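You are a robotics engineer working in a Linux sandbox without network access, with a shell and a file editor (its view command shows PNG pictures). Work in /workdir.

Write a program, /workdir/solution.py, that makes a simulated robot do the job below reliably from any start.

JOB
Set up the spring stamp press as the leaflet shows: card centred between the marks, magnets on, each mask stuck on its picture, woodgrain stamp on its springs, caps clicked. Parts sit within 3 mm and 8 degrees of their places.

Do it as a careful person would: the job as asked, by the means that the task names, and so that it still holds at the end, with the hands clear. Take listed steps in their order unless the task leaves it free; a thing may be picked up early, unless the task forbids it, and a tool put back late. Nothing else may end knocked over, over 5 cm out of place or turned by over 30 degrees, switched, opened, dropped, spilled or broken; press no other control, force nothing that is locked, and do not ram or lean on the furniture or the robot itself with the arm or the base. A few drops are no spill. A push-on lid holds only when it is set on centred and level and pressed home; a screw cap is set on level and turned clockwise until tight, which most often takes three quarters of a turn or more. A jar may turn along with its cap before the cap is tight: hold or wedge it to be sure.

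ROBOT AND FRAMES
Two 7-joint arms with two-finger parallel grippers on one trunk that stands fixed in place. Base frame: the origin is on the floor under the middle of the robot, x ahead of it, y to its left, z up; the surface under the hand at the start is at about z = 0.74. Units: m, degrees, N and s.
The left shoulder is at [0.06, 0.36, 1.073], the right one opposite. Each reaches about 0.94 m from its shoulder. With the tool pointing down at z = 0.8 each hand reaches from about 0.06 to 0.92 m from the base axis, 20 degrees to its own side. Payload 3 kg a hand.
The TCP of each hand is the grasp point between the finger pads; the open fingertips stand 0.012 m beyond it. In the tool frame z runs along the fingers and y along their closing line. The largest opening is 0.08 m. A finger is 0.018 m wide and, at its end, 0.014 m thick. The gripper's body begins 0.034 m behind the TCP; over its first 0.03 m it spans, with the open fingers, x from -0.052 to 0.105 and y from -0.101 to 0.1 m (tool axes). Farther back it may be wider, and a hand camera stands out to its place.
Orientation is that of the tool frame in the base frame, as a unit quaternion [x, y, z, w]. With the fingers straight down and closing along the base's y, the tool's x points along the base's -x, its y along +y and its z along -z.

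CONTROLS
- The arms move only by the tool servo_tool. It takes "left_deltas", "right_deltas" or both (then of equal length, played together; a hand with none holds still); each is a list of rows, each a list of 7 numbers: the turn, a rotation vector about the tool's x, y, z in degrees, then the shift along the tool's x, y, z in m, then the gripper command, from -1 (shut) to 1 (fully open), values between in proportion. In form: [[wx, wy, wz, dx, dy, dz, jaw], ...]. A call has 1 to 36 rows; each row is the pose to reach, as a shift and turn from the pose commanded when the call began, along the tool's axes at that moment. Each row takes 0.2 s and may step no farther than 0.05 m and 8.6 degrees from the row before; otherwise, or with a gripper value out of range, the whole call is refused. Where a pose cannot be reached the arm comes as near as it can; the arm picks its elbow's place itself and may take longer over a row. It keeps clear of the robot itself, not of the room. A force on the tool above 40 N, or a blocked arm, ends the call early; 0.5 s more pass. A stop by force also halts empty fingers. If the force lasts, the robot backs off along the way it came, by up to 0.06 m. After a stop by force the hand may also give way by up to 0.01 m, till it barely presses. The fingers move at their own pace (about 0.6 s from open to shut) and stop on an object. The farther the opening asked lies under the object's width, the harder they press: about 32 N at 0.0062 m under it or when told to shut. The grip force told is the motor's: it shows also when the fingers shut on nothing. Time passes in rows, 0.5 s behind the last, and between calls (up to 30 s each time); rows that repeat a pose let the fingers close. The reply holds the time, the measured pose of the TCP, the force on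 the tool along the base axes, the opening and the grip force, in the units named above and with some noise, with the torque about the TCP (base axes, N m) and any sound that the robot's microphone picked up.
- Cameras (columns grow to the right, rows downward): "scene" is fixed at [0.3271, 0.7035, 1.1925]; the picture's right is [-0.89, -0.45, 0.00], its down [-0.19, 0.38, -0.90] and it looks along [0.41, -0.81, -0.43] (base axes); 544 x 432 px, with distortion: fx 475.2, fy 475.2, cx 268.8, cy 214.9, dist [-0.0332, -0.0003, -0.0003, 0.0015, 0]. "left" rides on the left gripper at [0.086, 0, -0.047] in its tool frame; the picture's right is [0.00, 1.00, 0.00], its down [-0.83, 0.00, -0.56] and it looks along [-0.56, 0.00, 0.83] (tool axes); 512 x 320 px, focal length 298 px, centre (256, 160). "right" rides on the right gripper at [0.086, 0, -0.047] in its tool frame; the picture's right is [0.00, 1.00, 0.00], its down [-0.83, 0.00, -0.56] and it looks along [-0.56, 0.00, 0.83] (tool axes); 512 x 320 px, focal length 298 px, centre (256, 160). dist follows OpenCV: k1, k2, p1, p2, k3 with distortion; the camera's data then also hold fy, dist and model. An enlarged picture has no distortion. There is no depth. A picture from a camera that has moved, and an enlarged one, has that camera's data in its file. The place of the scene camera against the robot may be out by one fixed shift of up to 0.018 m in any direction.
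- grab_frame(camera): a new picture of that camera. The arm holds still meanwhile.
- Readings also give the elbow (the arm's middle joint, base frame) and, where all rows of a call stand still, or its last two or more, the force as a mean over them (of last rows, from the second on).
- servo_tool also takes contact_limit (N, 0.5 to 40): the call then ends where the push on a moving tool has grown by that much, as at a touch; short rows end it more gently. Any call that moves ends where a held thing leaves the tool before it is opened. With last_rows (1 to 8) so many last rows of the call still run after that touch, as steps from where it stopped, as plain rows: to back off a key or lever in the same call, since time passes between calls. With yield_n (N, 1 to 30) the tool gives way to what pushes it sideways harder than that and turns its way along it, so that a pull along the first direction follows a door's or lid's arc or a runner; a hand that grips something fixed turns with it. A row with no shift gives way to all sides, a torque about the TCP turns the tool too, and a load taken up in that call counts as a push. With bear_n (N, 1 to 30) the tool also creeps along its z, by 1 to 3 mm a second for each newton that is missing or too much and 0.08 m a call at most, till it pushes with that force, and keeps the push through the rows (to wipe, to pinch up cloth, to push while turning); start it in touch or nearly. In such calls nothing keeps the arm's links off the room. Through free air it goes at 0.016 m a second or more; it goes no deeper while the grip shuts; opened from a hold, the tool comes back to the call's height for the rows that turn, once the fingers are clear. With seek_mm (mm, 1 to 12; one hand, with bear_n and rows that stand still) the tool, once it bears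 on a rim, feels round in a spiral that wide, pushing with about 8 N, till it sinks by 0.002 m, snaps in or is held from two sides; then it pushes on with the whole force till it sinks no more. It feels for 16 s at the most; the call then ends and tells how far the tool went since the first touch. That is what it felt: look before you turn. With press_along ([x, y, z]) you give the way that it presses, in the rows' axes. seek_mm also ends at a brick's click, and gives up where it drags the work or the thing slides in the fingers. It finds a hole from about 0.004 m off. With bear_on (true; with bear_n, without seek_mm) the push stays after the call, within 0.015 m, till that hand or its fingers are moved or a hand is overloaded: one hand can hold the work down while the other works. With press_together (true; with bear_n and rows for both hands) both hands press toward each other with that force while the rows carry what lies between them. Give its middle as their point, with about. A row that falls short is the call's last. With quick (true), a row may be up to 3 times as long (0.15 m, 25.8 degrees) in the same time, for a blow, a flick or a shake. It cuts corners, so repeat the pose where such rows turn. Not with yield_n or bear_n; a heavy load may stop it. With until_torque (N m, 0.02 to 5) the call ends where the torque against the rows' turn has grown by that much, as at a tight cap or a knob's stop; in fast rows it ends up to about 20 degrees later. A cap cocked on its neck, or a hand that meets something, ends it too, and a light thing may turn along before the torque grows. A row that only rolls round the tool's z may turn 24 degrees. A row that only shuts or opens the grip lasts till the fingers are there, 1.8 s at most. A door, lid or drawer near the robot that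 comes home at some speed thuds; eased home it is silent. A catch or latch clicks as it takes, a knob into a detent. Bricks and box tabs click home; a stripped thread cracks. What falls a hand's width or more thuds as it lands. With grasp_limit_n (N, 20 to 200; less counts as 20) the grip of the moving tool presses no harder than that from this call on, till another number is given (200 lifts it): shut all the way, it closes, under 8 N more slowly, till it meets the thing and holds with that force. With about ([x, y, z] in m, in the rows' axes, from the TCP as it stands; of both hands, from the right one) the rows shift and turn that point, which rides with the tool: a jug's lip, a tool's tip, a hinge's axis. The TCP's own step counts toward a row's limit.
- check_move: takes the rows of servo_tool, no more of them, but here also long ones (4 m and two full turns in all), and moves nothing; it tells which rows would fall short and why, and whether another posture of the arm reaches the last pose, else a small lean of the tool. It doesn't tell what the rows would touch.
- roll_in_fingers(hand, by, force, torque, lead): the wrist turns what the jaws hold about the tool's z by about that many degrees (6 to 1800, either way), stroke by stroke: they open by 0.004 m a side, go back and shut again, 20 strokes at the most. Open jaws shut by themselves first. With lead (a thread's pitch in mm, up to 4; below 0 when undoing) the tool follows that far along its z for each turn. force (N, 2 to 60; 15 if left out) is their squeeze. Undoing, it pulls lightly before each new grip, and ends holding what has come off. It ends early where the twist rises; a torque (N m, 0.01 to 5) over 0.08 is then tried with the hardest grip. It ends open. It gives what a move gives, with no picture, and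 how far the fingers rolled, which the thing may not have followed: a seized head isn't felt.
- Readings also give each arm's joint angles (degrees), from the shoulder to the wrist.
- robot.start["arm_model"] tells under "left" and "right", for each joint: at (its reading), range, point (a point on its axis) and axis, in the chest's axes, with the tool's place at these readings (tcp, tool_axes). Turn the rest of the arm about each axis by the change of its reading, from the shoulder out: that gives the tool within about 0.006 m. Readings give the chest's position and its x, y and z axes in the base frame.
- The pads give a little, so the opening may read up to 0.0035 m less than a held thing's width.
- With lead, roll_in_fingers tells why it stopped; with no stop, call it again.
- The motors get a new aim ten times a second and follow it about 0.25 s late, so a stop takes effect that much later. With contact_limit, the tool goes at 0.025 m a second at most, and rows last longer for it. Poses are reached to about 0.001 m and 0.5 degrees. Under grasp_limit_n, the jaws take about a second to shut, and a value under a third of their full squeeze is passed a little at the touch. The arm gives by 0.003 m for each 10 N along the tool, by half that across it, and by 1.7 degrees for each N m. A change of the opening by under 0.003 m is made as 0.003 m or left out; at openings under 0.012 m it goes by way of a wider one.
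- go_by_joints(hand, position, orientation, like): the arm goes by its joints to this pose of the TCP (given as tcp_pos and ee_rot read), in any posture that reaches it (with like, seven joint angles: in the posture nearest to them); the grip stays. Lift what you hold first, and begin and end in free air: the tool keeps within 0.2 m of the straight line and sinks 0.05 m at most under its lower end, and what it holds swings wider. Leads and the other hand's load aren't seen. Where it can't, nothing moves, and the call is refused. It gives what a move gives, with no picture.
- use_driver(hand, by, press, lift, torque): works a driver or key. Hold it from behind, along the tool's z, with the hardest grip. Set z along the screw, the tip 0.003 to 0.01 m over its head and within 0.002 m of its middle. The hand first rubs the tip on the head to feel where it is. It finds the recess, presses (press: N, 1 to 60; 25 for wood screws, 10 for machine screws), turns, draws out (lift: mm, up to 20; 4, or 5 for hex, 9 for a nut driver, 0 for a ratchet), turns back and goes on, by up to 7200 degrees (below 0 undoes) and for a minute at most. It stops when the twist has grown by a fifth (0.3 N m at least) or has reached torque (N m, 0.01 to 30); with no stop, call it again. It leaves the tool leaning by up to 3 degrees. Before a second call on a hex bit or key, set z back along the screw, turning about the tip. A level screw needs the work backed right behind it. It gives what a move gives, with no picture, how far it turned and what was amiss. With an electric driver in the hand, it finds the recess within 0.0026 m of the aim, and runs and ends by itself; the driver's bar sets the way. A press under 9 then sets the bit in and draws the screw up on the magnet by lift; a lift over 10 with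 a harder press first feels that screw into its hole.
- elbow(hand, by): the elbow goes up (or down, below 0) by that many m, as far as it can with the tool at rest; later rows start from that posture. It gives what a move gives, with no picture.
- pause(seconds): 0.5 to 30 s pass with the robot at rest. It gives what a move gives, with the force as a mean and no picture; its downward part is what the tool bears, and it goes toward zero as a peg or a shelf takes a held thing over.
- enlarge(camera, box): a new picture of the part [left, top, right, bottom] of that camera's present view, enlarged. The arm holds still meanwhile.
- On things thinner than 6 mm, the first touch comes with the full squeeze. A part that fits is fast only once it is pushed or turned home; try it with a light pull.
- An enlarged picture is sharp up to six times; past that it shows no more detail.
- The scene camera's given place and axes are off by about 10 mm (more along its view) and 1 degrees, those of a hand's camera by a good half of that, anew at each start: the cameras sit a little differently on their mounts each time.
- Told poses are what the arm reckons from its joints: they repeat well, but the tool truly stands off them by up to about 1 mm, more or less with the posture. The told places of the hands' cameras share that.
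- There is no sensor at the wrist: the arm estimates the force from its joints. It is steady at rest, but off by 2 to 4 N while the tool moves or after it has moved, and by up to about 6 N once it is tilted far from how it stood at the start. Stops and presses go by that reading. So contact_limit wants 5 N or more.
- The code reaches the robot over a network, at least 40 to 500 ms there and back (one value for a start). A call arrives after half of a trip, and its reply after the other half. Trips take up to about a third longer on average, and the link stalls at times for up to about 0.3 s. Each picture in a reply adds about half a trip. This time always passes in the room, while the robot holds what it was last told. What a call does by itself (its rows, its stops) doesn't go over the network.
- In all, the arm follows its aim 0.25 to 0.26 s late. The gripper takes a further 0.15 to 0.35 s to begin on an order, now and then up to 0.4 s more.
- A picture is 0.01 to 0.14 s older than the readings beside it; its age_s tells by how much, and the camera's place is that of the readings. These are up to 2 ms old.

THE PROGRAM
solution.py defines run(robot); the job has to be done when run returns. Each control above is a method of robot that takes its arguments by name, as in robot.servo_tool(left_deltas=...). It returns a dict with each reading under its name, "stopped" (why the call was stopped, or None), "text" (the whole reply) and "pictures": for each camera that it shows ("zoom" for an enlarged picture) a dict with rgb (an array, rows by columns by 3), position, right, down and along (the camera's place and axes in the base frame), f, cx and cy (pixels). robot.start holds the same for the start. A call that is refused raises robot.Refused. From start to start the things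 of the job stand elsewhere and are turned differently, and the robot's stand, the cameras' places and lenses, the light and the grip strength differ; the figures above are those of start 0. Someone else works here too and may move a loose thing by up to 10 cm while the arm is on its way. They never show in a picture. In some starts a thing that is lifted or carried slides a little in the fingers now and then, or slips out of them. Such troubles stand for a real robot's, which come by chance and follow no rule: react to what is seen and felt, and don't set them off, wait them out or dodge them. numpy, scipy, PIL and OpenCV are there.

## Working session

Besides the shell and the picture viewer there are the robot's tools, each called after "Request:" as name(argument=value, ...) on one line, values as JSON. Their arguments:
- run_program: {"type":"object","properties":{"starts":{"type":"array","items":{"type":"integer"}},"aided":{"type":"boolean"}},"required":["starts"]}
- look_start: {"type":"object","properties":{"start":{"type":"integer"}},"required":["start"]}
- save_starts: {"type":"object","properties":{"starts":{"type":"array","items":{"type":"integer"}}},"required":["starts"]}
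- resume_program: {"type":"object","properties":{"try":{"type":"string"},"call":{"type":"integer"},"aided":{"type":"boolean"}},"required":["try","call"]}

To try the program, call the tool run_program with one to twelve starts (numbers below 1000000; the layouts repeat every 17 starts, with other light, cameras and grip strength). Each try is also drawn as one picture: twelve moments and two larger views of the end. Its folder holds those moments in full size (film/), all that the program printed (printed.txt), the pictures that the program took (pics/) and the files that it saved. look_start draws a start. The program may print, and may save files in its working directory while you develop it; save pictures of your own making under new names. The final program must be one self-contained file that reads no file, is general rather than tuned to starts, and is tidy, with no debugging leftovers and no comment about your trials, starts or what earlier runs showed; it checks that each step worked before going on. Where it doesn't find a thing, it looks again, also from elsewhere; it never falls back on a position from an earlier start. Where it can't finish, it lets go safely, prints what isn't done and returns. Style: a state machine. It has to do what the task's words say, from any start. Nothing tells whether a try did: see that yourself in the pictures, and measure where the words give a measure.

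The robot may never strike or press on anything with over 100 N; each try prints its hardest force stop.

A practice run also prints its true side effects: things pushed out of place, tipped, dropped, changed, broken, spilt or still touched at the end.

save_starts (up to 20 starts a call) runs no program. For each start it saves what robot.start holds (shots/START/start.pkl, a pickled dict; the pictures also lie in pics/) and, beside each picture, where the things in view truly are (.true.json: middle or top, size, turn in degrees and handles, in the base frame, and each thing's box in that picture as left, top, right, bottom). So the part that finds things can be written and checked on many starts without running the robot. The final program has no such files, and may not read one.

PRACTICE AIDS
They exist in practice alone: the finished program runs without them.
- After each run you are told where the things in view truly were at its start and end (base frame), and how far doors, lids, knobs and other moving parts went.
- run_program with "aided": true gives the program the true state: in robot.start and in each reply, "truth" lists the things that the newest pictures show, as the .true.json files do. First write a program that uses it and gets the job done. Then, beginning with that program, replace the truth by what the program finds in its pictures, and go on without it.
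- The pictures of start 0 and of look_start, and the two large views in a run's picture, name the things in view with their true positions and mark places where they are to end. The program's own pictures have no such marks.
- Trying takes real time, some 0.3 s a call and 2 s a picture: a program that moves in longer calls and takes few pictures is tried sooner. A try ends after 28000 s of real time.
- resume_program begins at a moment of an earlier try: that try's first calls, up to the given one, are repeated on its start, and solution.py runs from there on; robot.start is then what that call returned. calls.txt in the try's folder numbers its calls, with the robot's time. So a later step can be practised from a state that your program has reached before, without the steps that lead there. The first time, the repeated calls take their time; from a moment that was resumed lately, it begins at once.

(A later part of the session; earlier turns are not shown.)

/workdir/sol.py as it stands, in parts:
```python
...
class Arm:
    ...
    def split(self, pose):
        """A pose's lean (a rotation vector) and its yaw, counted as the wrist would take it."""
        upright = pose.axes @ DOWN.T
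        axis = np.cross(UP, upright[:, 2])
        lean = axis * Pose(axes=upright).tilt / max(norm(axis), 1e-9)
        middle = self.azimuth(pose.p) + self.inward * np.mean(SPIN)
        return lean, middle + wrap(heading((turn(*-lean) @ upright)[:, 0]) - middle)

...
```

Request:
run_program(starts=[0,2,10,22,26,33,28,11,13,14,16,5], aided=true)

```text
start 0: the program ran to its end; ended at 361 s after 214 calls; force stops 0; side effects: none; picture: runs/047_start0/film.png
truly, at the start (base frame, m): spring stamp press middle [0.661, 0.039, 0.773], turned -93.0 degrees; stamped card panel middle [0.648, 0.239, 0.764], turned -120.0 degrees; blue maple mask middle [0.852, 0.18, 0.755], turned -123.0 degrees; blue birch mask middle [0.841, 0.291, 0.756], turned -57.0 degrees; blue beech mask middle [0.842, 0.243, 0.756], turned -72.0 degrees; blue large acorn mask middle [0.786, 0.263, 0.756], turned -97.0 degrees; blue small acorn mask middle [0.793, 0.204, 0.756], turned -72.0 degrees; woodgrain stamp bar middle [0.739, -0.128, 0.776], turned -84.0 degrees; coil spring middle [0.726, -0.242, 0.764], turned -68.0 degrees; red knob magnet middle [0.624, -0.283, 0.758], turned -68.0 degrees; coil spring middle [0.746, -0.293, 0.764], turned -68.0 degrees; red knob magnet middle [0.644, -0.333, 0.758], turned -68.0 degrees; yellow post cap middle [0.675, -0.262, 0.757], turned -68.0 degrees; yellow post cap middle [0.695, -0.313, 0.757], turned -68.0 degrees; acorn cut-out middle [0.705, 0.392, 0.769], turned -90.0 degrees; green beech leaf cut-out middle [0.775, 0.392, 0.787], turned -90.0 degrees
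truly, at the end (base frame, m): spring stamp press middle [0.661, 0.039, 0.773], turned -93.0 degrees; stamped card panel middle [0.66, 0.039, 0.756], turned -92.0 degrees; blue maple mask middle [0.852, 0.18, 0.755], turned -123.0 degrees; blue birch mask middle [0.841, 0.291, 0.756], turned -57.0 degrees; blue beech mask middle [0.842, 0.243, 0.756], turned -72.0 degrees; blue large acorn mask middle [0.786, 0.263, 0.756], turned -97.0 degrees; blue small acorn mask middle [0.793, 0.204, 0.756], turned -72.0 degrees; woodgrain stamp bar middle [0.739, -0.128, 0.776], turned -84.0 degrees; coil spring middle [0.76, 0.034, 0.768], turned -56.0 degrees; red knob magnet middle [0.717, 0.078, 0.767], turned 4.0 degrees; coil spring middle [0.43, -0.121, 0.747], turned -57.0 degrees; red knob magnet middle [0.604, -0.002, 0.767], turned -71.0 degrees; yellow post cap middle [0.675, -0.262, 0.757], turned -68.0 degrees; yellow post cap middle [0.695, -0.313, 0.757], turned -68.0 degrees; peg board middle [0.685, -0.288, 0.75], turned -68.0 degrees; acorn cut-out middle [0.635, 0.468, 0.769], turned -90.0 degrees
far spring: DROP at [ 0.749 -0.192  0.828]
near spring: the right arm was stopped: stopped in row 1 (right hand): the arm was blocked (forearm on something outside); the commanded pose is now the measured one
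near spring: the right arm was stopped: stopped in row 2 (right hand): the arm was blocked (forearm on something outside); the commanded pose is now the measured one
near spring: the right arm was stopped: stopped in row 2 (right hand): the arm was blocked (forearm on something outside); the commanded pose is now the measured one
near spring: the right arm was stopped: stopped in row 2 (right hand): the arm was blocked (forearm on something outside); the commanded pose is now the measured one
near spring: the right arm was stopped: stopped in row 2 (right hand): the arm was blocked (forearm on something outside); the commanded pose is now the measured one
near spring: the right arm was stopped: stopped in row 2 (right hand): the arm was blocked (forearm on something outside); the commanded pose is now the measured one
Not done: near spring, stamp bar, far cap, near cap

start 2: the program ran to its end; ended at 749 s after 394 calls; force stops 0; side effects: none; picture: runs/047_start2/film.png
truly, at the start (base frame, m): spring stamp press middle [0.705, -0.005, 0.773], turned -92.0 degrees; stamped card panel middle [0.591, 0.162, 0.764], turned -98.0 degrees; blue maple mask middle [0.826, 0.15, 0.756], turned -106.0 degrees; blue birch mask middle [0.823, 0.246, 0.756], turned -61.0 degrees; blue beech mask middle [0.821, 0.198, 0.756], turned -76.0 degrees; blue large acorn mask middle [0.767, 0.222, 0.756], turned -101.0 degrees; blue small acorn mask middle [0.769, 0.162, 0.756], turned -76.0 degrees; woodgrain stamp bar middle [0.548, -0.281, 0.759], turned 4.0 degrees; coil spring middle [0.817, -0.294, 0.764], turned -82.0 degrees; red knob magnet middle [0.708, -0.31, 0.758], turned -82.0 degrees; coil spring middle [0.837, -0.35, 0.764], turned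 156.0 degrees; red knob magnet middle [0.716, -0.364, 0.758], turned -82.0 degrees; yellow post cap middle [0.744, -0.304, 0.757], turned -159.0 degrees; yellow post cap middle [0.771, -0.355, 0.757], turned -82.0 degrees; peg board middle [0.767, -0.329, 0.75], turned -82.0 degrees; stamp rest middle [0.71, -0.18, 0.75], turned -90.0 degrees
truly, at the end (base frame, m): spring stamp press middle [0.705, -0.005, 0.773], turned -92.0 degrees; stamped card panel middle [0.704, -0.004, 0.756], turned -91.0 degrees; blue maple mask middle [0.826, 0.15, 0.756], turned -106.0 degrees; blue birch mask middle [0.823, 0.246, 0.756], turned -61.0 degrees; blue beech mask middle [0.821, 0.198, 0.756], turned -76.0 degrees; blue large acorn mask middle [0.767, 0.222, 0.756], turned -101.0 degrees; blue small acorn mask middle [0.769, 0.162, 0.756], turned -76.0 degrees; woodgrain stamp bar middle [0.705, -0.006, 0.8], turned 88.0 degrees; coil spring middle [0.805, -0.009, 0.768], turned -52.0 degrees; red knob magnet middle [0.761, 0.036, 0.767], turned -68.0 degrees; coil spring middle [0.605, -0.002, 0.768], turned -71.0 degrees; red knob magnet middle [0.649, -0.046, 0.767], turned -83.0 degrees; yellow post cap middle [0.752, -0.106, 0.749], turned -37.0 degrees; yellow post cap middle [0.771, -0.356, 0.757], turned -82.0 degrees; acorn cut-out middle [0.635, 0.418, 0.769], turned -90.0 degrees; stamp rest middle [0.71, -0.18, 0.75], turned -90.0 degrees
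far spring: DROP at [ 0.816 -0.143  0.828]
near spring: the near spring is no longer where it was
near spring: the fingers did not shut on the spring
far cap: DROP at [ 0.78  -0.128  0.827]
far cap: the fingers met something on their way to the far cap
far cap: the fingers met something on their way to the far cap
Not done: far cap, near cap

start 10: the program ran to its end; ended at 588 s after 375 calls; force stops 0; side effects: none; picture: runs/047_start10/film.png
truly, at the start (base frame, m): spring stamp press middle [0.665, 0.039, 0.773], turned -89.0 degrees; stamped card panel middle [0.656, 0.213, 0.764], turned -105.0 degrees; blue maple mask middle [0.825, 0.207, 0.756], turned -109.0 degrees; blue birch mask middle [0.846, 0.318, 0.755], turned -145.0 degrees; blue beech mask middle [0.822, 0.255, 0.756], turned -79.0 degrees; blue large acorn mask middle [0.77, 0.282, 0.756], turned -104.0 degrees; blue small acorn mask middle [0.769, 0.222, 0.756], turned -79.0 degrees; woodgrain stamp bar middle [0.718, -0.165, 0.766], turned 88.0 degrees; coil spring middle [0.803, -0.24, 0.764], turned -58.0 degrees; red knob magnet middle [0.71, -0.297, 0.758], turned -58.0 degrees; coil spring middle [0.832, -0.285, 0.764], turned -58.0 degrees; red knob magnet middle [0.738, -0.343, 0.758], turned -58.0 degrees; yellow post cap middle [0.756, -0.269, 0.757], turned -58.0 degrees; yellow post cap middle [0.785, -0.314, 0.757], turned -58.0 degrees; stamp rest middle [0.659, -0.116, 0.75], turned -91.0 degrees; peg board middle [0.771, -0.291, 0.75], turned -58.0 degrees
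truly, at the end (base frame, m): spring stamp press middle [0.663, 0.038, 0.773], turned -89.0 degrees; stamped card panel middle [0.663, 0.04, 0.756], turned -89.0 degrees; blue maple mask middle [0.825, 0.207, 0.756], turned -109.0 degrees; blue birch mask middle [0.846, 0.318, 0.755], turned -145.0 degrees; blue beech mask middle [0.822, 0.255, 0.756], turned -79.0 degrees; blue large acorn mask middle [0.77, 0.282, 0.756], turned -104.0 degrees; blue small acorn mask middle [0.769, 0.222, 0.756], turned -79.0 degrees; woodgrain stamp bar middle [0.663, 0.038, 0.8], turned 91.0 degrees; coil spring middle [0.563, 0.037, 0.768], turned 107.0 degrees; red knob magnet middle [0.609, -0.002, 0.767], turned -58.0 degrees; coil spring middle [0.763, 0.04, 0.768], turned -27.0 degrees; red knob magnet middle [0.717, 0.084, 0.767], turned 32.0 degrees; yellow post cap middle [0.763, 0.04, 0.802], turned 3.0 degrees; yellow post cap middle [0.563, 0.037, 0.802], turned 16.0 degrees; acorn cut-out middle [0.705, 0.392, 0.769], turned -90.0 degrees; card rest middle [0.662, 0.213, 0.752], turned -106.0 degrees
far spring: DROP at [ 0.788 -0.137  0.828]
stamp bar: DROP at [ 0.706 -0.129  0.826]

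start 22: the program ran to its end; ended at 884 s after 534 calls; force stops 0; side effects: none; picture: runs/047_start22/film.png
truly, at the start (base frame, m): spring stamp press middle [0.666, 0.047, 0.773], turned -88.0 degrees; stamped card panel middle [0.62, 0.276, 0.764], turned -84.0 degrees; blue maple mask middle [0.804, 0.21, 0.756], turned -100.0 degrees; blue birch mask middle [0.792, 0.305, 0.756], turned -55.0 degrees; blue beech mask middle [0.794, 0.257, 0.756], turned -70.0 degrees; blue large acorn mask middle [0.738, 0.276, 0.756], turned -95.0 degrees; blue small acorn mask middle [0.746, 0.216, 0.756], turned -70.0 degrees; woodgrain stamp bar middle [0.692, -0.121, 0.776], turned -82.0 degrees; coil spring middle [0.728, -0.284, 0.764], turned -121.0 degrees; red knob magnet middle [0.634, -0.227, 0.758], turned -121.0 degrees; coil spring middle [0.7, -0.33, 0.764], turned -121.0 degrees; red knob magnet middle [0.606, -0.273, 0.758], turned -121.0 degrees; yellow post cap middle [0.681, -0.256, 0.757], turned -121.0 degrees; yellow post cap middle [0.649, -0.317, 0.757], turned -19.0 degrees; peg board middle [0.667, -0.279, 0.75], turned -121.0 degrees; stamp rest middle [0.692, -0.121, 0.75], turned -82.0 degrees
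truly, at the end (base frame, m): spring stamp press middle [0.666, 0.047, 0.773], turned -88.0 degrees; stamped card panel middle [0.666, 0.048, 0.756], turned -89.0 degrees; blue maple mask middle [0.706, 0.032, 0.765], turned -89.0 degrees; blue birch mask middle [0.67, 0.076, 0.765], turned -89.0 degrees; blue beech mask middle [0.652, 0.019, 0.765], turned -89.0 degrees; blue large acorn mask middle [0.623, 0.054, 0.765], turned -88.0 degrees; blue small acorn mask middle [0.612, 0.083, 0.765], turned -88.0 degrees; woodgrain stamp bar middle [0.666, 0.047, 0.8], turned -88.0 degrees; coil spring middle [0.567, 0.044, 0.768], turned -89.0 degrees; red knob magnet middle [0.612, 0.003, 0.767], turned -132.0 degrees; coil spring middle [0.765, 0.05, 0.768], turned -90.0 degrees; red knob magnet middle [0.719, 0.091, 0.767], turned -119.0 degrees; yellow post cap middle [0.766, 0.05, 0.802], turned -89.0 degrees; yellow post cap middle [0.566, 0.044, 0.802], turned 57.0 degrees; acorn cut-out middle [0.585, 0.468, 0.769], turned -90.0 degrees; acorn cut-out middle [0.655, 0.392, 0.769], turned -90.0 degrees
near magnet: the near magnet is no longer where it was
large acorn mask: it is nowhere to be seen

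start 26: the program ran to its end; ended at 628 s after 331 calls; force stops 0; side effects: sp mask acorn is still touched; picture: runs/047_start26/film.png
truly, at the start (base frame, m): spring stamp press middle [0.716, -0.116, 0.773], turned -89.0 degrees; stamped card panel middle [0.592, 0.106, 0.764], turned -82.0 degrees; blue maple mask middle [0.83, 0.058, 0.756], turned -114.0 degrees; blue birch mask middle [0.846, 0.166, 0.755], turned 11.0 degrees; blue beech mask middle [0.831, 0.106, 0.756], turned -84.0 degrees; blue large acorn mask middle [0.781, 0.138, 0.756], turned -109.0 degrees; blue small acorn mask middle [0.775, 0.078, 0.756], turned -84.0 degrees; woodgrain stamp bar middle [0.841, -0.337, 0.76], turned -19.0 degrees; coil spring middle [0.712, -0.4, 0.764], turned -102.0 degrees; red knob magnet middle [0.605, -0.363, 0.758], turned 27.0 degrees; coil spring middle [0.7, -0.453, 0.764], turned -102.0 degrees; red knob magnet middle [0.593, -0.43, 0.758], turned -102.0 degrees; yellow post cap middle [0.644, -0.371, 0.757], turned -95.0 degrees; yellow post cap middle [0.647, -0.442, 0.757], turned -102.0 degrees; acorn cut-out middle [0.705, 0.242, 0.769], turned -90.0 degrees; green beech leaf cut-out middle [0.775, 0.242, 0.787], turned -90.0 degrees
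truly, at the end (base frame, m): spring stamp press middle [0.678, -0.115, 0.773], turned -89.0 degrees; stamped card panel middle [0.679, -0.115, 0.756], turned -89.0 degrees; blue maple mask middle [0.719, -0.132, 0.765], turned -88.0 degrees; blue birch mask middle [0.682, -0.086, 0.765], turned -89.0 degrees; blue beech mask middle [0.665, -0.144, 0.765], turned -89.0 degrees; blue large acorn mask middle [0.782, 0.137, 0.756], turned -110.0 degrees; blue small acorn mask middle [0.625, -0.079, 0.765], turned -89.0 degrees; woodgrain stamp bar middle [0.841, -0.337, 0.76], turned -19.0 degrees; coil spring middle [0.712, -0.4, 0.764], turned -102.0 degrees; red knob magnet middle [0.624, -0.158, 0.767], turned 27.0 degrees; coil spring middle [0.7, -0.453, 0.764], turned -102.0 degrees; red knob magnet middle [0.732, -0.074, 0.767], turned 28.0 degrees; yellow post cap middle [0.644, -0.371, 0.757], turned -95.0 degrees; yellow post cap middle [0.647, -0.442, 0.757], turned -102.0 degrees; black mask tile middle [0.811, 0.103, 0.743], turned -95.0 degrees; green beech leaf cut-out middle [0.775, 0.242, 0.787], turned -90.0 degrees
far magnet: the far magnet is no longer where it was

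start 33: the program ran to its end; ended at 745 s after 437 calls; force stops 0; side effects: none; picture: runs/047_start33/film.png
truly, at the start (base frame, m): spring stamp press middle [0.661, 0.043, 0.773], turned -92.0 degrees; stamped card panel middle [0.57, 0.265, 0.764], turned -82.0 degrees; blue maple mask middle [0.769, 0.192, 0.756], turned -114.0 degrees; blue birch mask middle [0.78, 0.288, 0.756], turned -69.0 degrees; blue beech mask middle [0.77, 0.24, 0.756], turned -84.0 degrees; blue large acorn mask middle [0.72, 0.272, 0.756], turned -109.0 degrees; blue small acorn mask middle [0.715, 0.212, 0.756], turned -84.0 degrees; woodgrain stamp bar middle [0.622, -0.128, 0.776], turned -89.0 degrees; coil spring middle [0.738, -0.255, 0.764], turned -77.0 degrees; red knob magnet middle [0.612, -0.28, 0.758], turned -66.0 degrees; coil spring middle [0.732, -0.313, 0.764], turned -150.0 degrees; red knob magnet middle [0.629, -0.347, 0.758], turned -178.0 degrees; yellow post cap middle [0.669, -0.266, 0.757], turned 173.0 degrees; yellow post cap middle [0.697, -0.32, 0.757], turned -77.0 degrees; stamp rest middle [0.622, -0.128, 0.75], turned -89.0 degrees; acorn cut-out middle [0.655, 0.392, 0.769], turned -90.0 degrees
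truly, at the end (base frame, m): spring stamp press middle [0.661, 0.043, 0.773], turned -92.0 degrees; stamped card panel middle [0.659, 0.044, 0.756], turned -92.0 degrees; blue maple mask middle [0.698, 0.025, 0.765], turned -92.0 degrees; blue birch mask middle [0.664, 0.072, 0.765], turned -92.0 degrees; blue beech mask middle [0.643, 0.015, 0.765], turned -93.0 degrees; blue large acorn mask middle [0.619, 0.05, 0.765], turned -93.0 degrees; blue small acorn mask middle [0.607, 0.083, 0.765], turned -92.0 degrees; woodgrain stamp bar middle [0.66, 0.043, 0.8], turned -92.0 degrees; coil spring middle [0.76, 0.04, 0.768], turned -34.0 degrees; red knob magnet middle [0.716, 0.084, 0.767], turned 22.0 degrees; coil spring middle [0.561, 0.046, 0.768], turned -122.0 degrees; red knob magnet middle [0.605, 0.002, 0.767], turned -180.0 degrees; yellow post cap middle [0.561, 0.047, 0.802], turned -130.0 degrees; yellow post cap middle [0.761, 0.04, 0.802], turned -33.0 degrees; acorn cut-out middle [0.585, 0.468, 0.769], turned -90.0 degrees; card rest middle [0.578, 0.267, 0.752], turned -83.0 degrees

start 28: the program ran to its end; ended at 756 s after 450 calls; force stops 0; side effects: none; picture: runs/047_start28/film.png
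truly, at the start (base frame, m): spring stamp press middle [0.685, -0.055, 0.773], turned -89.0 degrees; stamped card panel middle [0.562, 0.102, 0.764], turned -90.0 degrees; blue maple mask middle [0.824, 0.091, 0.756], turned -107.0 degrees; blue birch mask middle [0.823, 0.187, 0.756], turned -62.0 degrees; blue beech mask middle [0.819, 0.139, 0.756], turned -77.0 degrees; blue large acorn mask middle [0.766, 0.164, 0.756], turned -102.0 degrees; blue small acorn mask middle [0.767, 0.104, 0.756], turned -77.0 degrees; woodgrain stamp bar middle [0.707, -0.207, 0.776], turned -94.0 degrees; coil spring middle [0.804, -0.338, 0.764], turned -102.0 degrees; red knob magnet middle [0.697, -0.315, 0.758], turned -102.0 degrees; coil spring middle [0.814, -0.377, 0.764], turned -58.0 degrees; red knob magnet middle [0.67, -0.36, 0.758], turned 105.0 degrees; yellow post cap middle [0.759, -0.312, 0.757], turned -5.0 degrees; yellow post cap middle [0.765, -0.377, 0.757], turned 138.0 degrees; stamp rest middle [0.707, -0.207, 0.75], turned -94.0 degrees; peg board middle [0.745, -0.353, 0.75], turned -102.0 degrees
truly, at the end (base frame, m): spring stamp press middle [0.686, -0.054, 0.773], turned -89.0 degrees; stamped card panel middle [0.686, -0.054, 0.756], turned -89.0 degrees; blue maple mask middle [0.728, -0.07, 0.765], turned -89.0 degrees; blue birch mask middle [0.689, -0.025, 0.765], turned -89.0 degrees; blue beech mask middle [0.671, -0.082, 0.765], turned -89.0 degrees; blue large acorn mask middle [0.645, -0.048, 0.765], turned -90.0 degrees; blue small acorn mask middle [0.633, -0.017, 0.765], turned -89.0 degrees; woodgrain stamp bar middle [0.686, -0.054, 0.8], turned -89.0 degrees; coil spring middle [0.587, -0.055, 0.768], turned -88.0 degrees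; red knob magnet middle [0.632, -0.096, 0.767], turned -131.0 degrees; coil spring middle [0.786, -0.053, 0.768], turned 17.0 degrees; red knob magnet middle [0.74, -0.012, 0.767], turned -166.0 degrees; yellow post cap middle [0.586, -0.055, 0.802], turned 70.0 degrees; yellow post cap middle [0.786, -0.053, 0.802], turned -162.0 degrees; acorn cut-out middle [0.705, 0.292, 0.769], turned -90.0 degrees; small slotted holder middle [0.705, 0.332, 0.747], turned -90.0 degrees

start 11: the program ran to its end; ended at 767 s after 446 calls; force stops 0; side effects: none; picture: runs/047_start11/film.png
truly, at the start (base frame, m): spring stamp press middle [0.685, -0.055, 0.773], turned -89.0 degrees; stamped card panel middle [0.562, 0.102, 0.764], turned -90.0 degrees; blue maple mask middle [0.824, 0.091, 0.756], turned -107.0 degrees; blue birch mask middle [0.823, 0.187, 0.756], turned -62.0 degrees; blue beech mask middle [0.819, 0.139, 0.756], turned -77.0 degrees; blue large acorn mask middle [0.766, 0.164, 0.756], turned -102.0 degrees; blue small acorn mask middle [0.767, 0.104, 0.756], turned -77.0 degrees; woodgrain stamp bar middle [0.707, -0.207, 0.776], turned -94.0 degrees; coil spring middle [0.804, -0.338, 0.764], turned -102.0 degrees; red knob magnet middle [0.697, -0.315, 0.758], turned -102.0 degrees; coil spring middle [0.814, -0.377, 0.764], turned -58.0 degrees; red knob magnet middle [0.67, -0.36, 0.758], turned 105.0 degrees; yellow post cap middle [0.759, -0.312, 0.757], turned -5.0 degrees; yellow post cap middle [0.765, -0.377, 0.757], turned 138.0 degrees; acorn cut-out middle [0.705, 0.292, 0.769], turned -90.0 degrees; acorn cut-out middle [0.635, 0.368, 0.769], turned -90.0 degrees
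truly, at the end (base frame, m): spring stamp press middle [0.685, -0.055, 0.773], turned -89.0 degrees; stamped card panel middle [0.685, -0.054, 0.756], turned -89.0 degrees; blue maple mask middle [0.726, -0.07, 0.765], turned -89.0 degrees; blue birch mask middle [0.69, -0.025, 0.765], turned -89.0 degrees; blue beech mask middle [0.673, -0.083, 0.765], turned -90.0 degrees; blue large acorn mask middle [0.644, -0.049, 0.765], turned -90.0 degrees; blue small acorn mask middle [0.632, -0.017, 0.765], turned -89.0 degrees; woodgrain stamp bar middle [0.686, -0.054, 0.8], turned -89.0 degrees; coil spring middle [0.585, -0.056, 0.768], turned -71.0 degrees; red knob magnet middle [0.631, -0.096, 0.767], turned -131.0 degrees; coil spring middle [0.785, -0.052, 0.768], turned 2.0 degrees; red knob magnet middle [0.74, -0.011, 0.767], turned -164.0 degrees; yellow post cap middle [0.785, -0.053, 0.802], turned 70.0 degrees; yellow post cap middle [0.585, -0.056, 0.802], turned -146.0 degrees; acorn cut-out middle [0.635, 0.368, 0.769], turned -90.0 degrees; toadstool cut-out middle [0.705, 0.368, 0.771], turned -90.0 degrees

start 13: the program ran to its end; ended at 533 s after 249 calls; force stops 0; side effects: none; picture: runs/047_start13/film.png
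truly, at the start (base frame, m): spring stamp press middle [0.757, 0.022, 0.773], turned -83.0 degrees; stamped card panel middle [0.609, 0.216, 0.764], turned -100.0 degrees; blue maple mask middle [0.858, 0.189, 0.756], turned -101.0 degrees; blue birch mask middle [0.847, 0.285, 0.756], turned -56.0 degrees; blue beech mask middle [0.848, 0.236, 0.756], turned -71.0 degrees; blue large acorn mask middle [0.792, 0.256, 0.756], turned -96.0 degrees; blue small acorn mask middle [0.804, 0.206, 0.755], turned -154.0 degrees; woodgrain stamp bar middle [0.742, -0.147, 0.776], turned -91.0 degrees; coil spring middle [0.765, -0.25, 0.764], turned -100.0 degrees; red knob magnet middle [0.657, -0.231, 0.758], turned -100.0 degrees; coil spring middle [0.774, -0.292, 0.764], turned -160.0 degrees; red knob magnet middle [0.641, -0.269, 0.758], turned -76.0 degrees; yellow post cap middle [0.704, -0.228, 0.757], turned -2.0 degrees; yellow post cap middle [0.702, -0.294, 0.757], turned -100.0 degrees; peg board middle [0.707, -0.267, 0.75], turned -100.0 degrees; stamp rest middle [0.742, -0.147, 0.75], turned -91.0 degrees
truly, at the end (base frame, m): spring stamp press middle [0.719, 0.018, 0.773], turned -84.0 degrees; stamped card panel middle [0.718, 0.018, 0.756], turned -84.0 degrees; blue maple mask middle [0.758, 0.005, 0.765], turned -85.0 degrees; blue birch mask middle [0.846, 0.286, 0.756], turned -56.0 degrees; blue beech mask middle [0.706, -0.01, 0.765], turned -84.0 degrees; blue large acorn mask middle [0.792, 0.257, 0.756], turned -96.0 degrees; blue small acorn mask middle [0.804, 0.207, 0.755], turned -154.0 degrees; woodgrain stamp bar middle [0.742, -0.147, 0.776], turned -91.0 degrees; coil spring middle [0.765, -0.25, 0.764], turned -100.0 degrees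; red knob magnet middle [0.768, 0.066, 0.767], turned -78.0 degrees; coil spring middle [0.774, -0.292, 0.764], turned -160.0 degrees; red knob magnet middle [0.668, -0.029, 0.767], turned -92.0 degrees; yellow post cap middle [0.704, -0.228, 0.757], turned -2.0 degrees; yellow post cap middle [0.702, -0.294, 0.757], turned -100.0 degrees; stamp rest middle [0.742, -0.147, 0.75], turned -91.0 degrees; black mask tile middle [0.829, 0.231, 0.743], turned -81.0 degrees
near magnet: the right arm was stopped: stopped in row 5 (right hand): the held thing left the tool; the commanded pose is now the measured one

start 14: the program ran to its end; ended at 812 s after 470 calls; force stops 0; side effects: none; picture: runs/047_start14/film.png
truly, at the start (base frame, m): spring stamp press middle [0.636, -0.022, 0.773], turned -88.0 degrees; stamped card panel middle [0.507, 0.164, 0.764], turned -75.0 degrees; blue maple mask middle [0.795, 0.139, 0.756], turned -118.0 degrees; blue birch mask middle [0.808, 0.253, 0.755], turned -47.0 degrees; blue beech mask middle [0.8, 0.187, 0.756], turned -88.0 degrees; blue large acorn mask middle [0.753, 0.222, 0.756], turned -113.0 degrees; blue small acorn mask middle [0.742, 0.163, 0.756], turned -88.0 degrees; woodgrain stamp bar middle [0.737, -0.351, 0.76], turned -1.0 degrees; coil spring middle [0.671, -0.312, 0.764], turned -81.0 degrees; red knob magnet middle [0.563, -0.329, 0.758], turned -81.0 degrees; coil spring middle [0.68, -0.365, 0.764], turned -81.0 degrees; red knob magnet middle [0.571, -0.382, 0.758], turned -81.0 degrees; yellow post cap middle [0.617, -0.32, 0.757], turned -81.0 degrees; yellow post cap middle [0.625, -0.374, 0.757], turned -81.0 degrees; stamp rest middle [0.617, -0.221, 0.75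], turned -81.0 degrees; peg board middle [0.621, -0.347, 0.75], turned -81.0 degrees
truly, at the end (base frame, m): spring stamp press middle [0.636, -0.022, 0.773], turned -88.0 degrees; stamped card panel middle [0.634, -0.022, 0.756], turned -88.0 degrees; blue maple mask middle [0.676, -0.038, 0.765], turned -88.0 degrees; blue birch mask middle [0.637, 0.008, 0.765], turned -87.0 degrees; blue beech mask middle [0.622, -0.051, 0.765], turned -88.0 degrees; blue large acorn mask middle [0.594, -0.018, 0.765], turned -88.0 degrees; blue small acorn mask middle [0.581, 0.014, 0.765], turned -87.0 degrees; woodgrain stamp bar middle [0.637, -0.021, 0.8], turned 92.0 degrees; coil spring middle [0.536, -0.024, 0.768], turned -49.0 degrees; red knob magnet middle [0.69, 0.022, 0.767], turned -4.0 degrees; coil spring middle [0.736, -0.019, 0.768], turned 21.0 degrees; red knob magnet middle [0.583, -0.066, 0.767], turned -79.0 degrees; yellow post cap middle [0.536, -0.025, 0.802], turned -3.0 degrees; yellow post cap middle [0.736, -0.019, 0.802], turned 26.0 degrees; peg board middle [0.621, -0.347, 0.75], turned -81.0 degrees; card rest middle [0.515, 0.166, 0.752], turned -75.0 degrees

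start 16: the program ran to its end; ended at 792 s after 453 calls; force stops 1, the hardest at 40 N; side effects: none; picture: runs/047_start16/film.png
truly, at the start (base frame, m): spring stamp press middle [0.661, 0.043, 0.773], turned -92.0 degrees; stamped card panel middle [0.57, 0.265, 0.764], turned -82.0 degrees; blue maple mask middle [0.769, 0.192, 0.756], turned -114.0 degrees; blue birch mask middle [0.78, 0.288, 0.756], turned -69.0 degrees; blue beech mask middle [0.77, 0.24, 0.756], turned -84.0 degrees; blue large acorn mask middle [0.72, 0.272, 0.756], turned -109.0 degrees; blue small acorn mask middle [0.715, 0.212, 0.756], turned -84.0 degrees; woodgrain stamp bar middle [0.622, -0.128, 0.776], turned -89.0 degrees; coil spring middle [0.738, -0.255, 0.764], turned -77.0 degrees; red knob magnet middle [0.612, -0.28, 0.758], turned -66.0 degrees; coil spring middle [0.732, -0.313, 0.764], turned -150.0 degrees; red knob magnet middle [0.629, -0.347, 0.758], turned -178.0 degrees; yellow post cap middle [0.669, -0.266, 0.757], turned 173.0 degrees; yellow post cap middle [0.697, -0.32, 0.757], turned -77.0 degrees; peg board middle [0.691, -0.294, 0.75], turned -77.0 degrees; stamp rest middle [0.622, -0.128, 0.75], turned -89.0 degrees
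truly, at the end (base frame, m): spring stamp press middle [0.658, 0.043, 0.773], turned -92.0 degrees; stamped card panel middle [0.658, 0.044, 0.756], turned -92.0 degrees; blue maple mask middle [0.698, 0.026, 0.765], turned -92.0 degrees; blue birch mask middle [0.662, 0.073, 0.765], turned -94.0 degrees; blue beech mask middle [0.642, 0.016, 0.765], turned -93.0 degrees; blue large acorn mask middle [0.619, 0.05, 0.765], turned -92.0 degrees; blue small acorn mask middle [0.609, 0.083, 0.765], turned -91.0 degrees; woodgrain stamp bar middle [0.658, 0.043, 0.8], turned -92.0 degrees; coil spring middle [0.757, 0.039, 0.768], turned -154.0 degrees; red knob magnet middle [0.714, 0.085, 0.767], turned 6.0 degrees; coil spring middle [0.559, 0.047, 0.768], turned -93.0 degrees; red knob magnet middle [0.602, 0.004, 0.767], turned 179.0 degrees; yellow post cap middle [0.758, 0.039, 0.802], turned -160.0 degrees; yellow post cap middle [0.558, 0.047, 0.802], turned -4.0 degrees; acorn cut-out middle [0.585, 0.468, 0.769], turned -90.0 degrees; card rest middle [0.578, 0.266, 0.752], turned -83.0 degrees

start 5: the program ran to its end; ended at 557 s after 323 calls; force stops 0; side effects: sp mask acorn is still touched; picture: runs/047_start5/film.png
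truly, at the start (base frame, m): spring stamp press middle [0.666, 0.047, 0.773], turned -88.0 degrees; stamped card panel middle [0.62, 0.276, 0.764], turned -84.0 degrees; blue maple mask middle [0.804, 0.21, 0.756], turned -100.0 degrees; blue birch mask middle [0.792, 0.305, 0.756], turned -55.0 degrees; blue beech mask middle [0.794, 0.257, 0.756], turned -70.0 degrees; blue large acorn mask middle [0.738, 0.276, 0.756], turned -95.0 degrees; blue small acorn mask middle [0.746, 0.216, 0.756], turned -70.0 degrees; woodgrain stamp bar middle [0.692, -0.121, 0.776], turned -82.0 degrees; coil spring middle [0.728, -0.284, 0.764], turned -121.0 degrees; red knob magnet middle [0.634, -0.227, 0.758], turned -121.0 degrees; coil spring middle [0.7, -0.331, 0.764], turned -121.0 degrees; red knob magnet middle [0.606, -0.274, 0.758], turned -121.0 degrees; yellow post cap middle [0.681, -0.256, 0.757], turned -121.0 degrees; yellow post cap middle [0.648, -0.317, 0.757], turned -19.0 degrees; acorn cut-out middle [0.655, 0.392, 0.769], turned -90.0 degrees; acorn cut-out middle [0.585, 0.468, 0.769], turned -90.0 degrees
truly, at the end (base frame, m): spring stamp press middle [0.666, 0.047, 0.773], turned -88.0 degrees; stamped card panel middle [0.666, 0.047, 0.756], turned -88.0 degrees; blue maple mask middle [0.706, 0.03, 0.765], turned -88.0 degrees; blue birch mask middle [0.67, 0.075, 0.765], turned -89.0 degrees; blue beech mask middle [0.654, 0.018, 0.765], turned -89.0 degrees; blue large acorn mask middle [0.626, 0.051, 0.788], turned -88.0 degrees; blue small acorn mask middle [0.612, 0.082, 0.765], turned -88.0 degrees; woodgrain stamp bar middle [0.692, -0.121, 0.776], turned -82.0 degrees; coil spring middle [0.728, -0.284, 0.764], turned -121.0 degrees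; red knob magnet middle [0.613, 0.003, 0.767], turned -135.0 degrees; coil spring middle [0.7, -0.331, 0.764], turned -121.0 degrees; red knob magnet middle [0.72, 0.089, 0.767], turned -119.0 degrees; yellow post cap middle [0.681, -0.256, 0.757], turned -121.0 degrees; yellow post cap middle [0.648, -0.317, 0.757], turned -19.0 degrees; stamp rest middle [0.692, -0.121, 0.75], turned -82.0 degrees; card rest middle [0.63, 0.277, 0.752], turned -84.0 degrees
```

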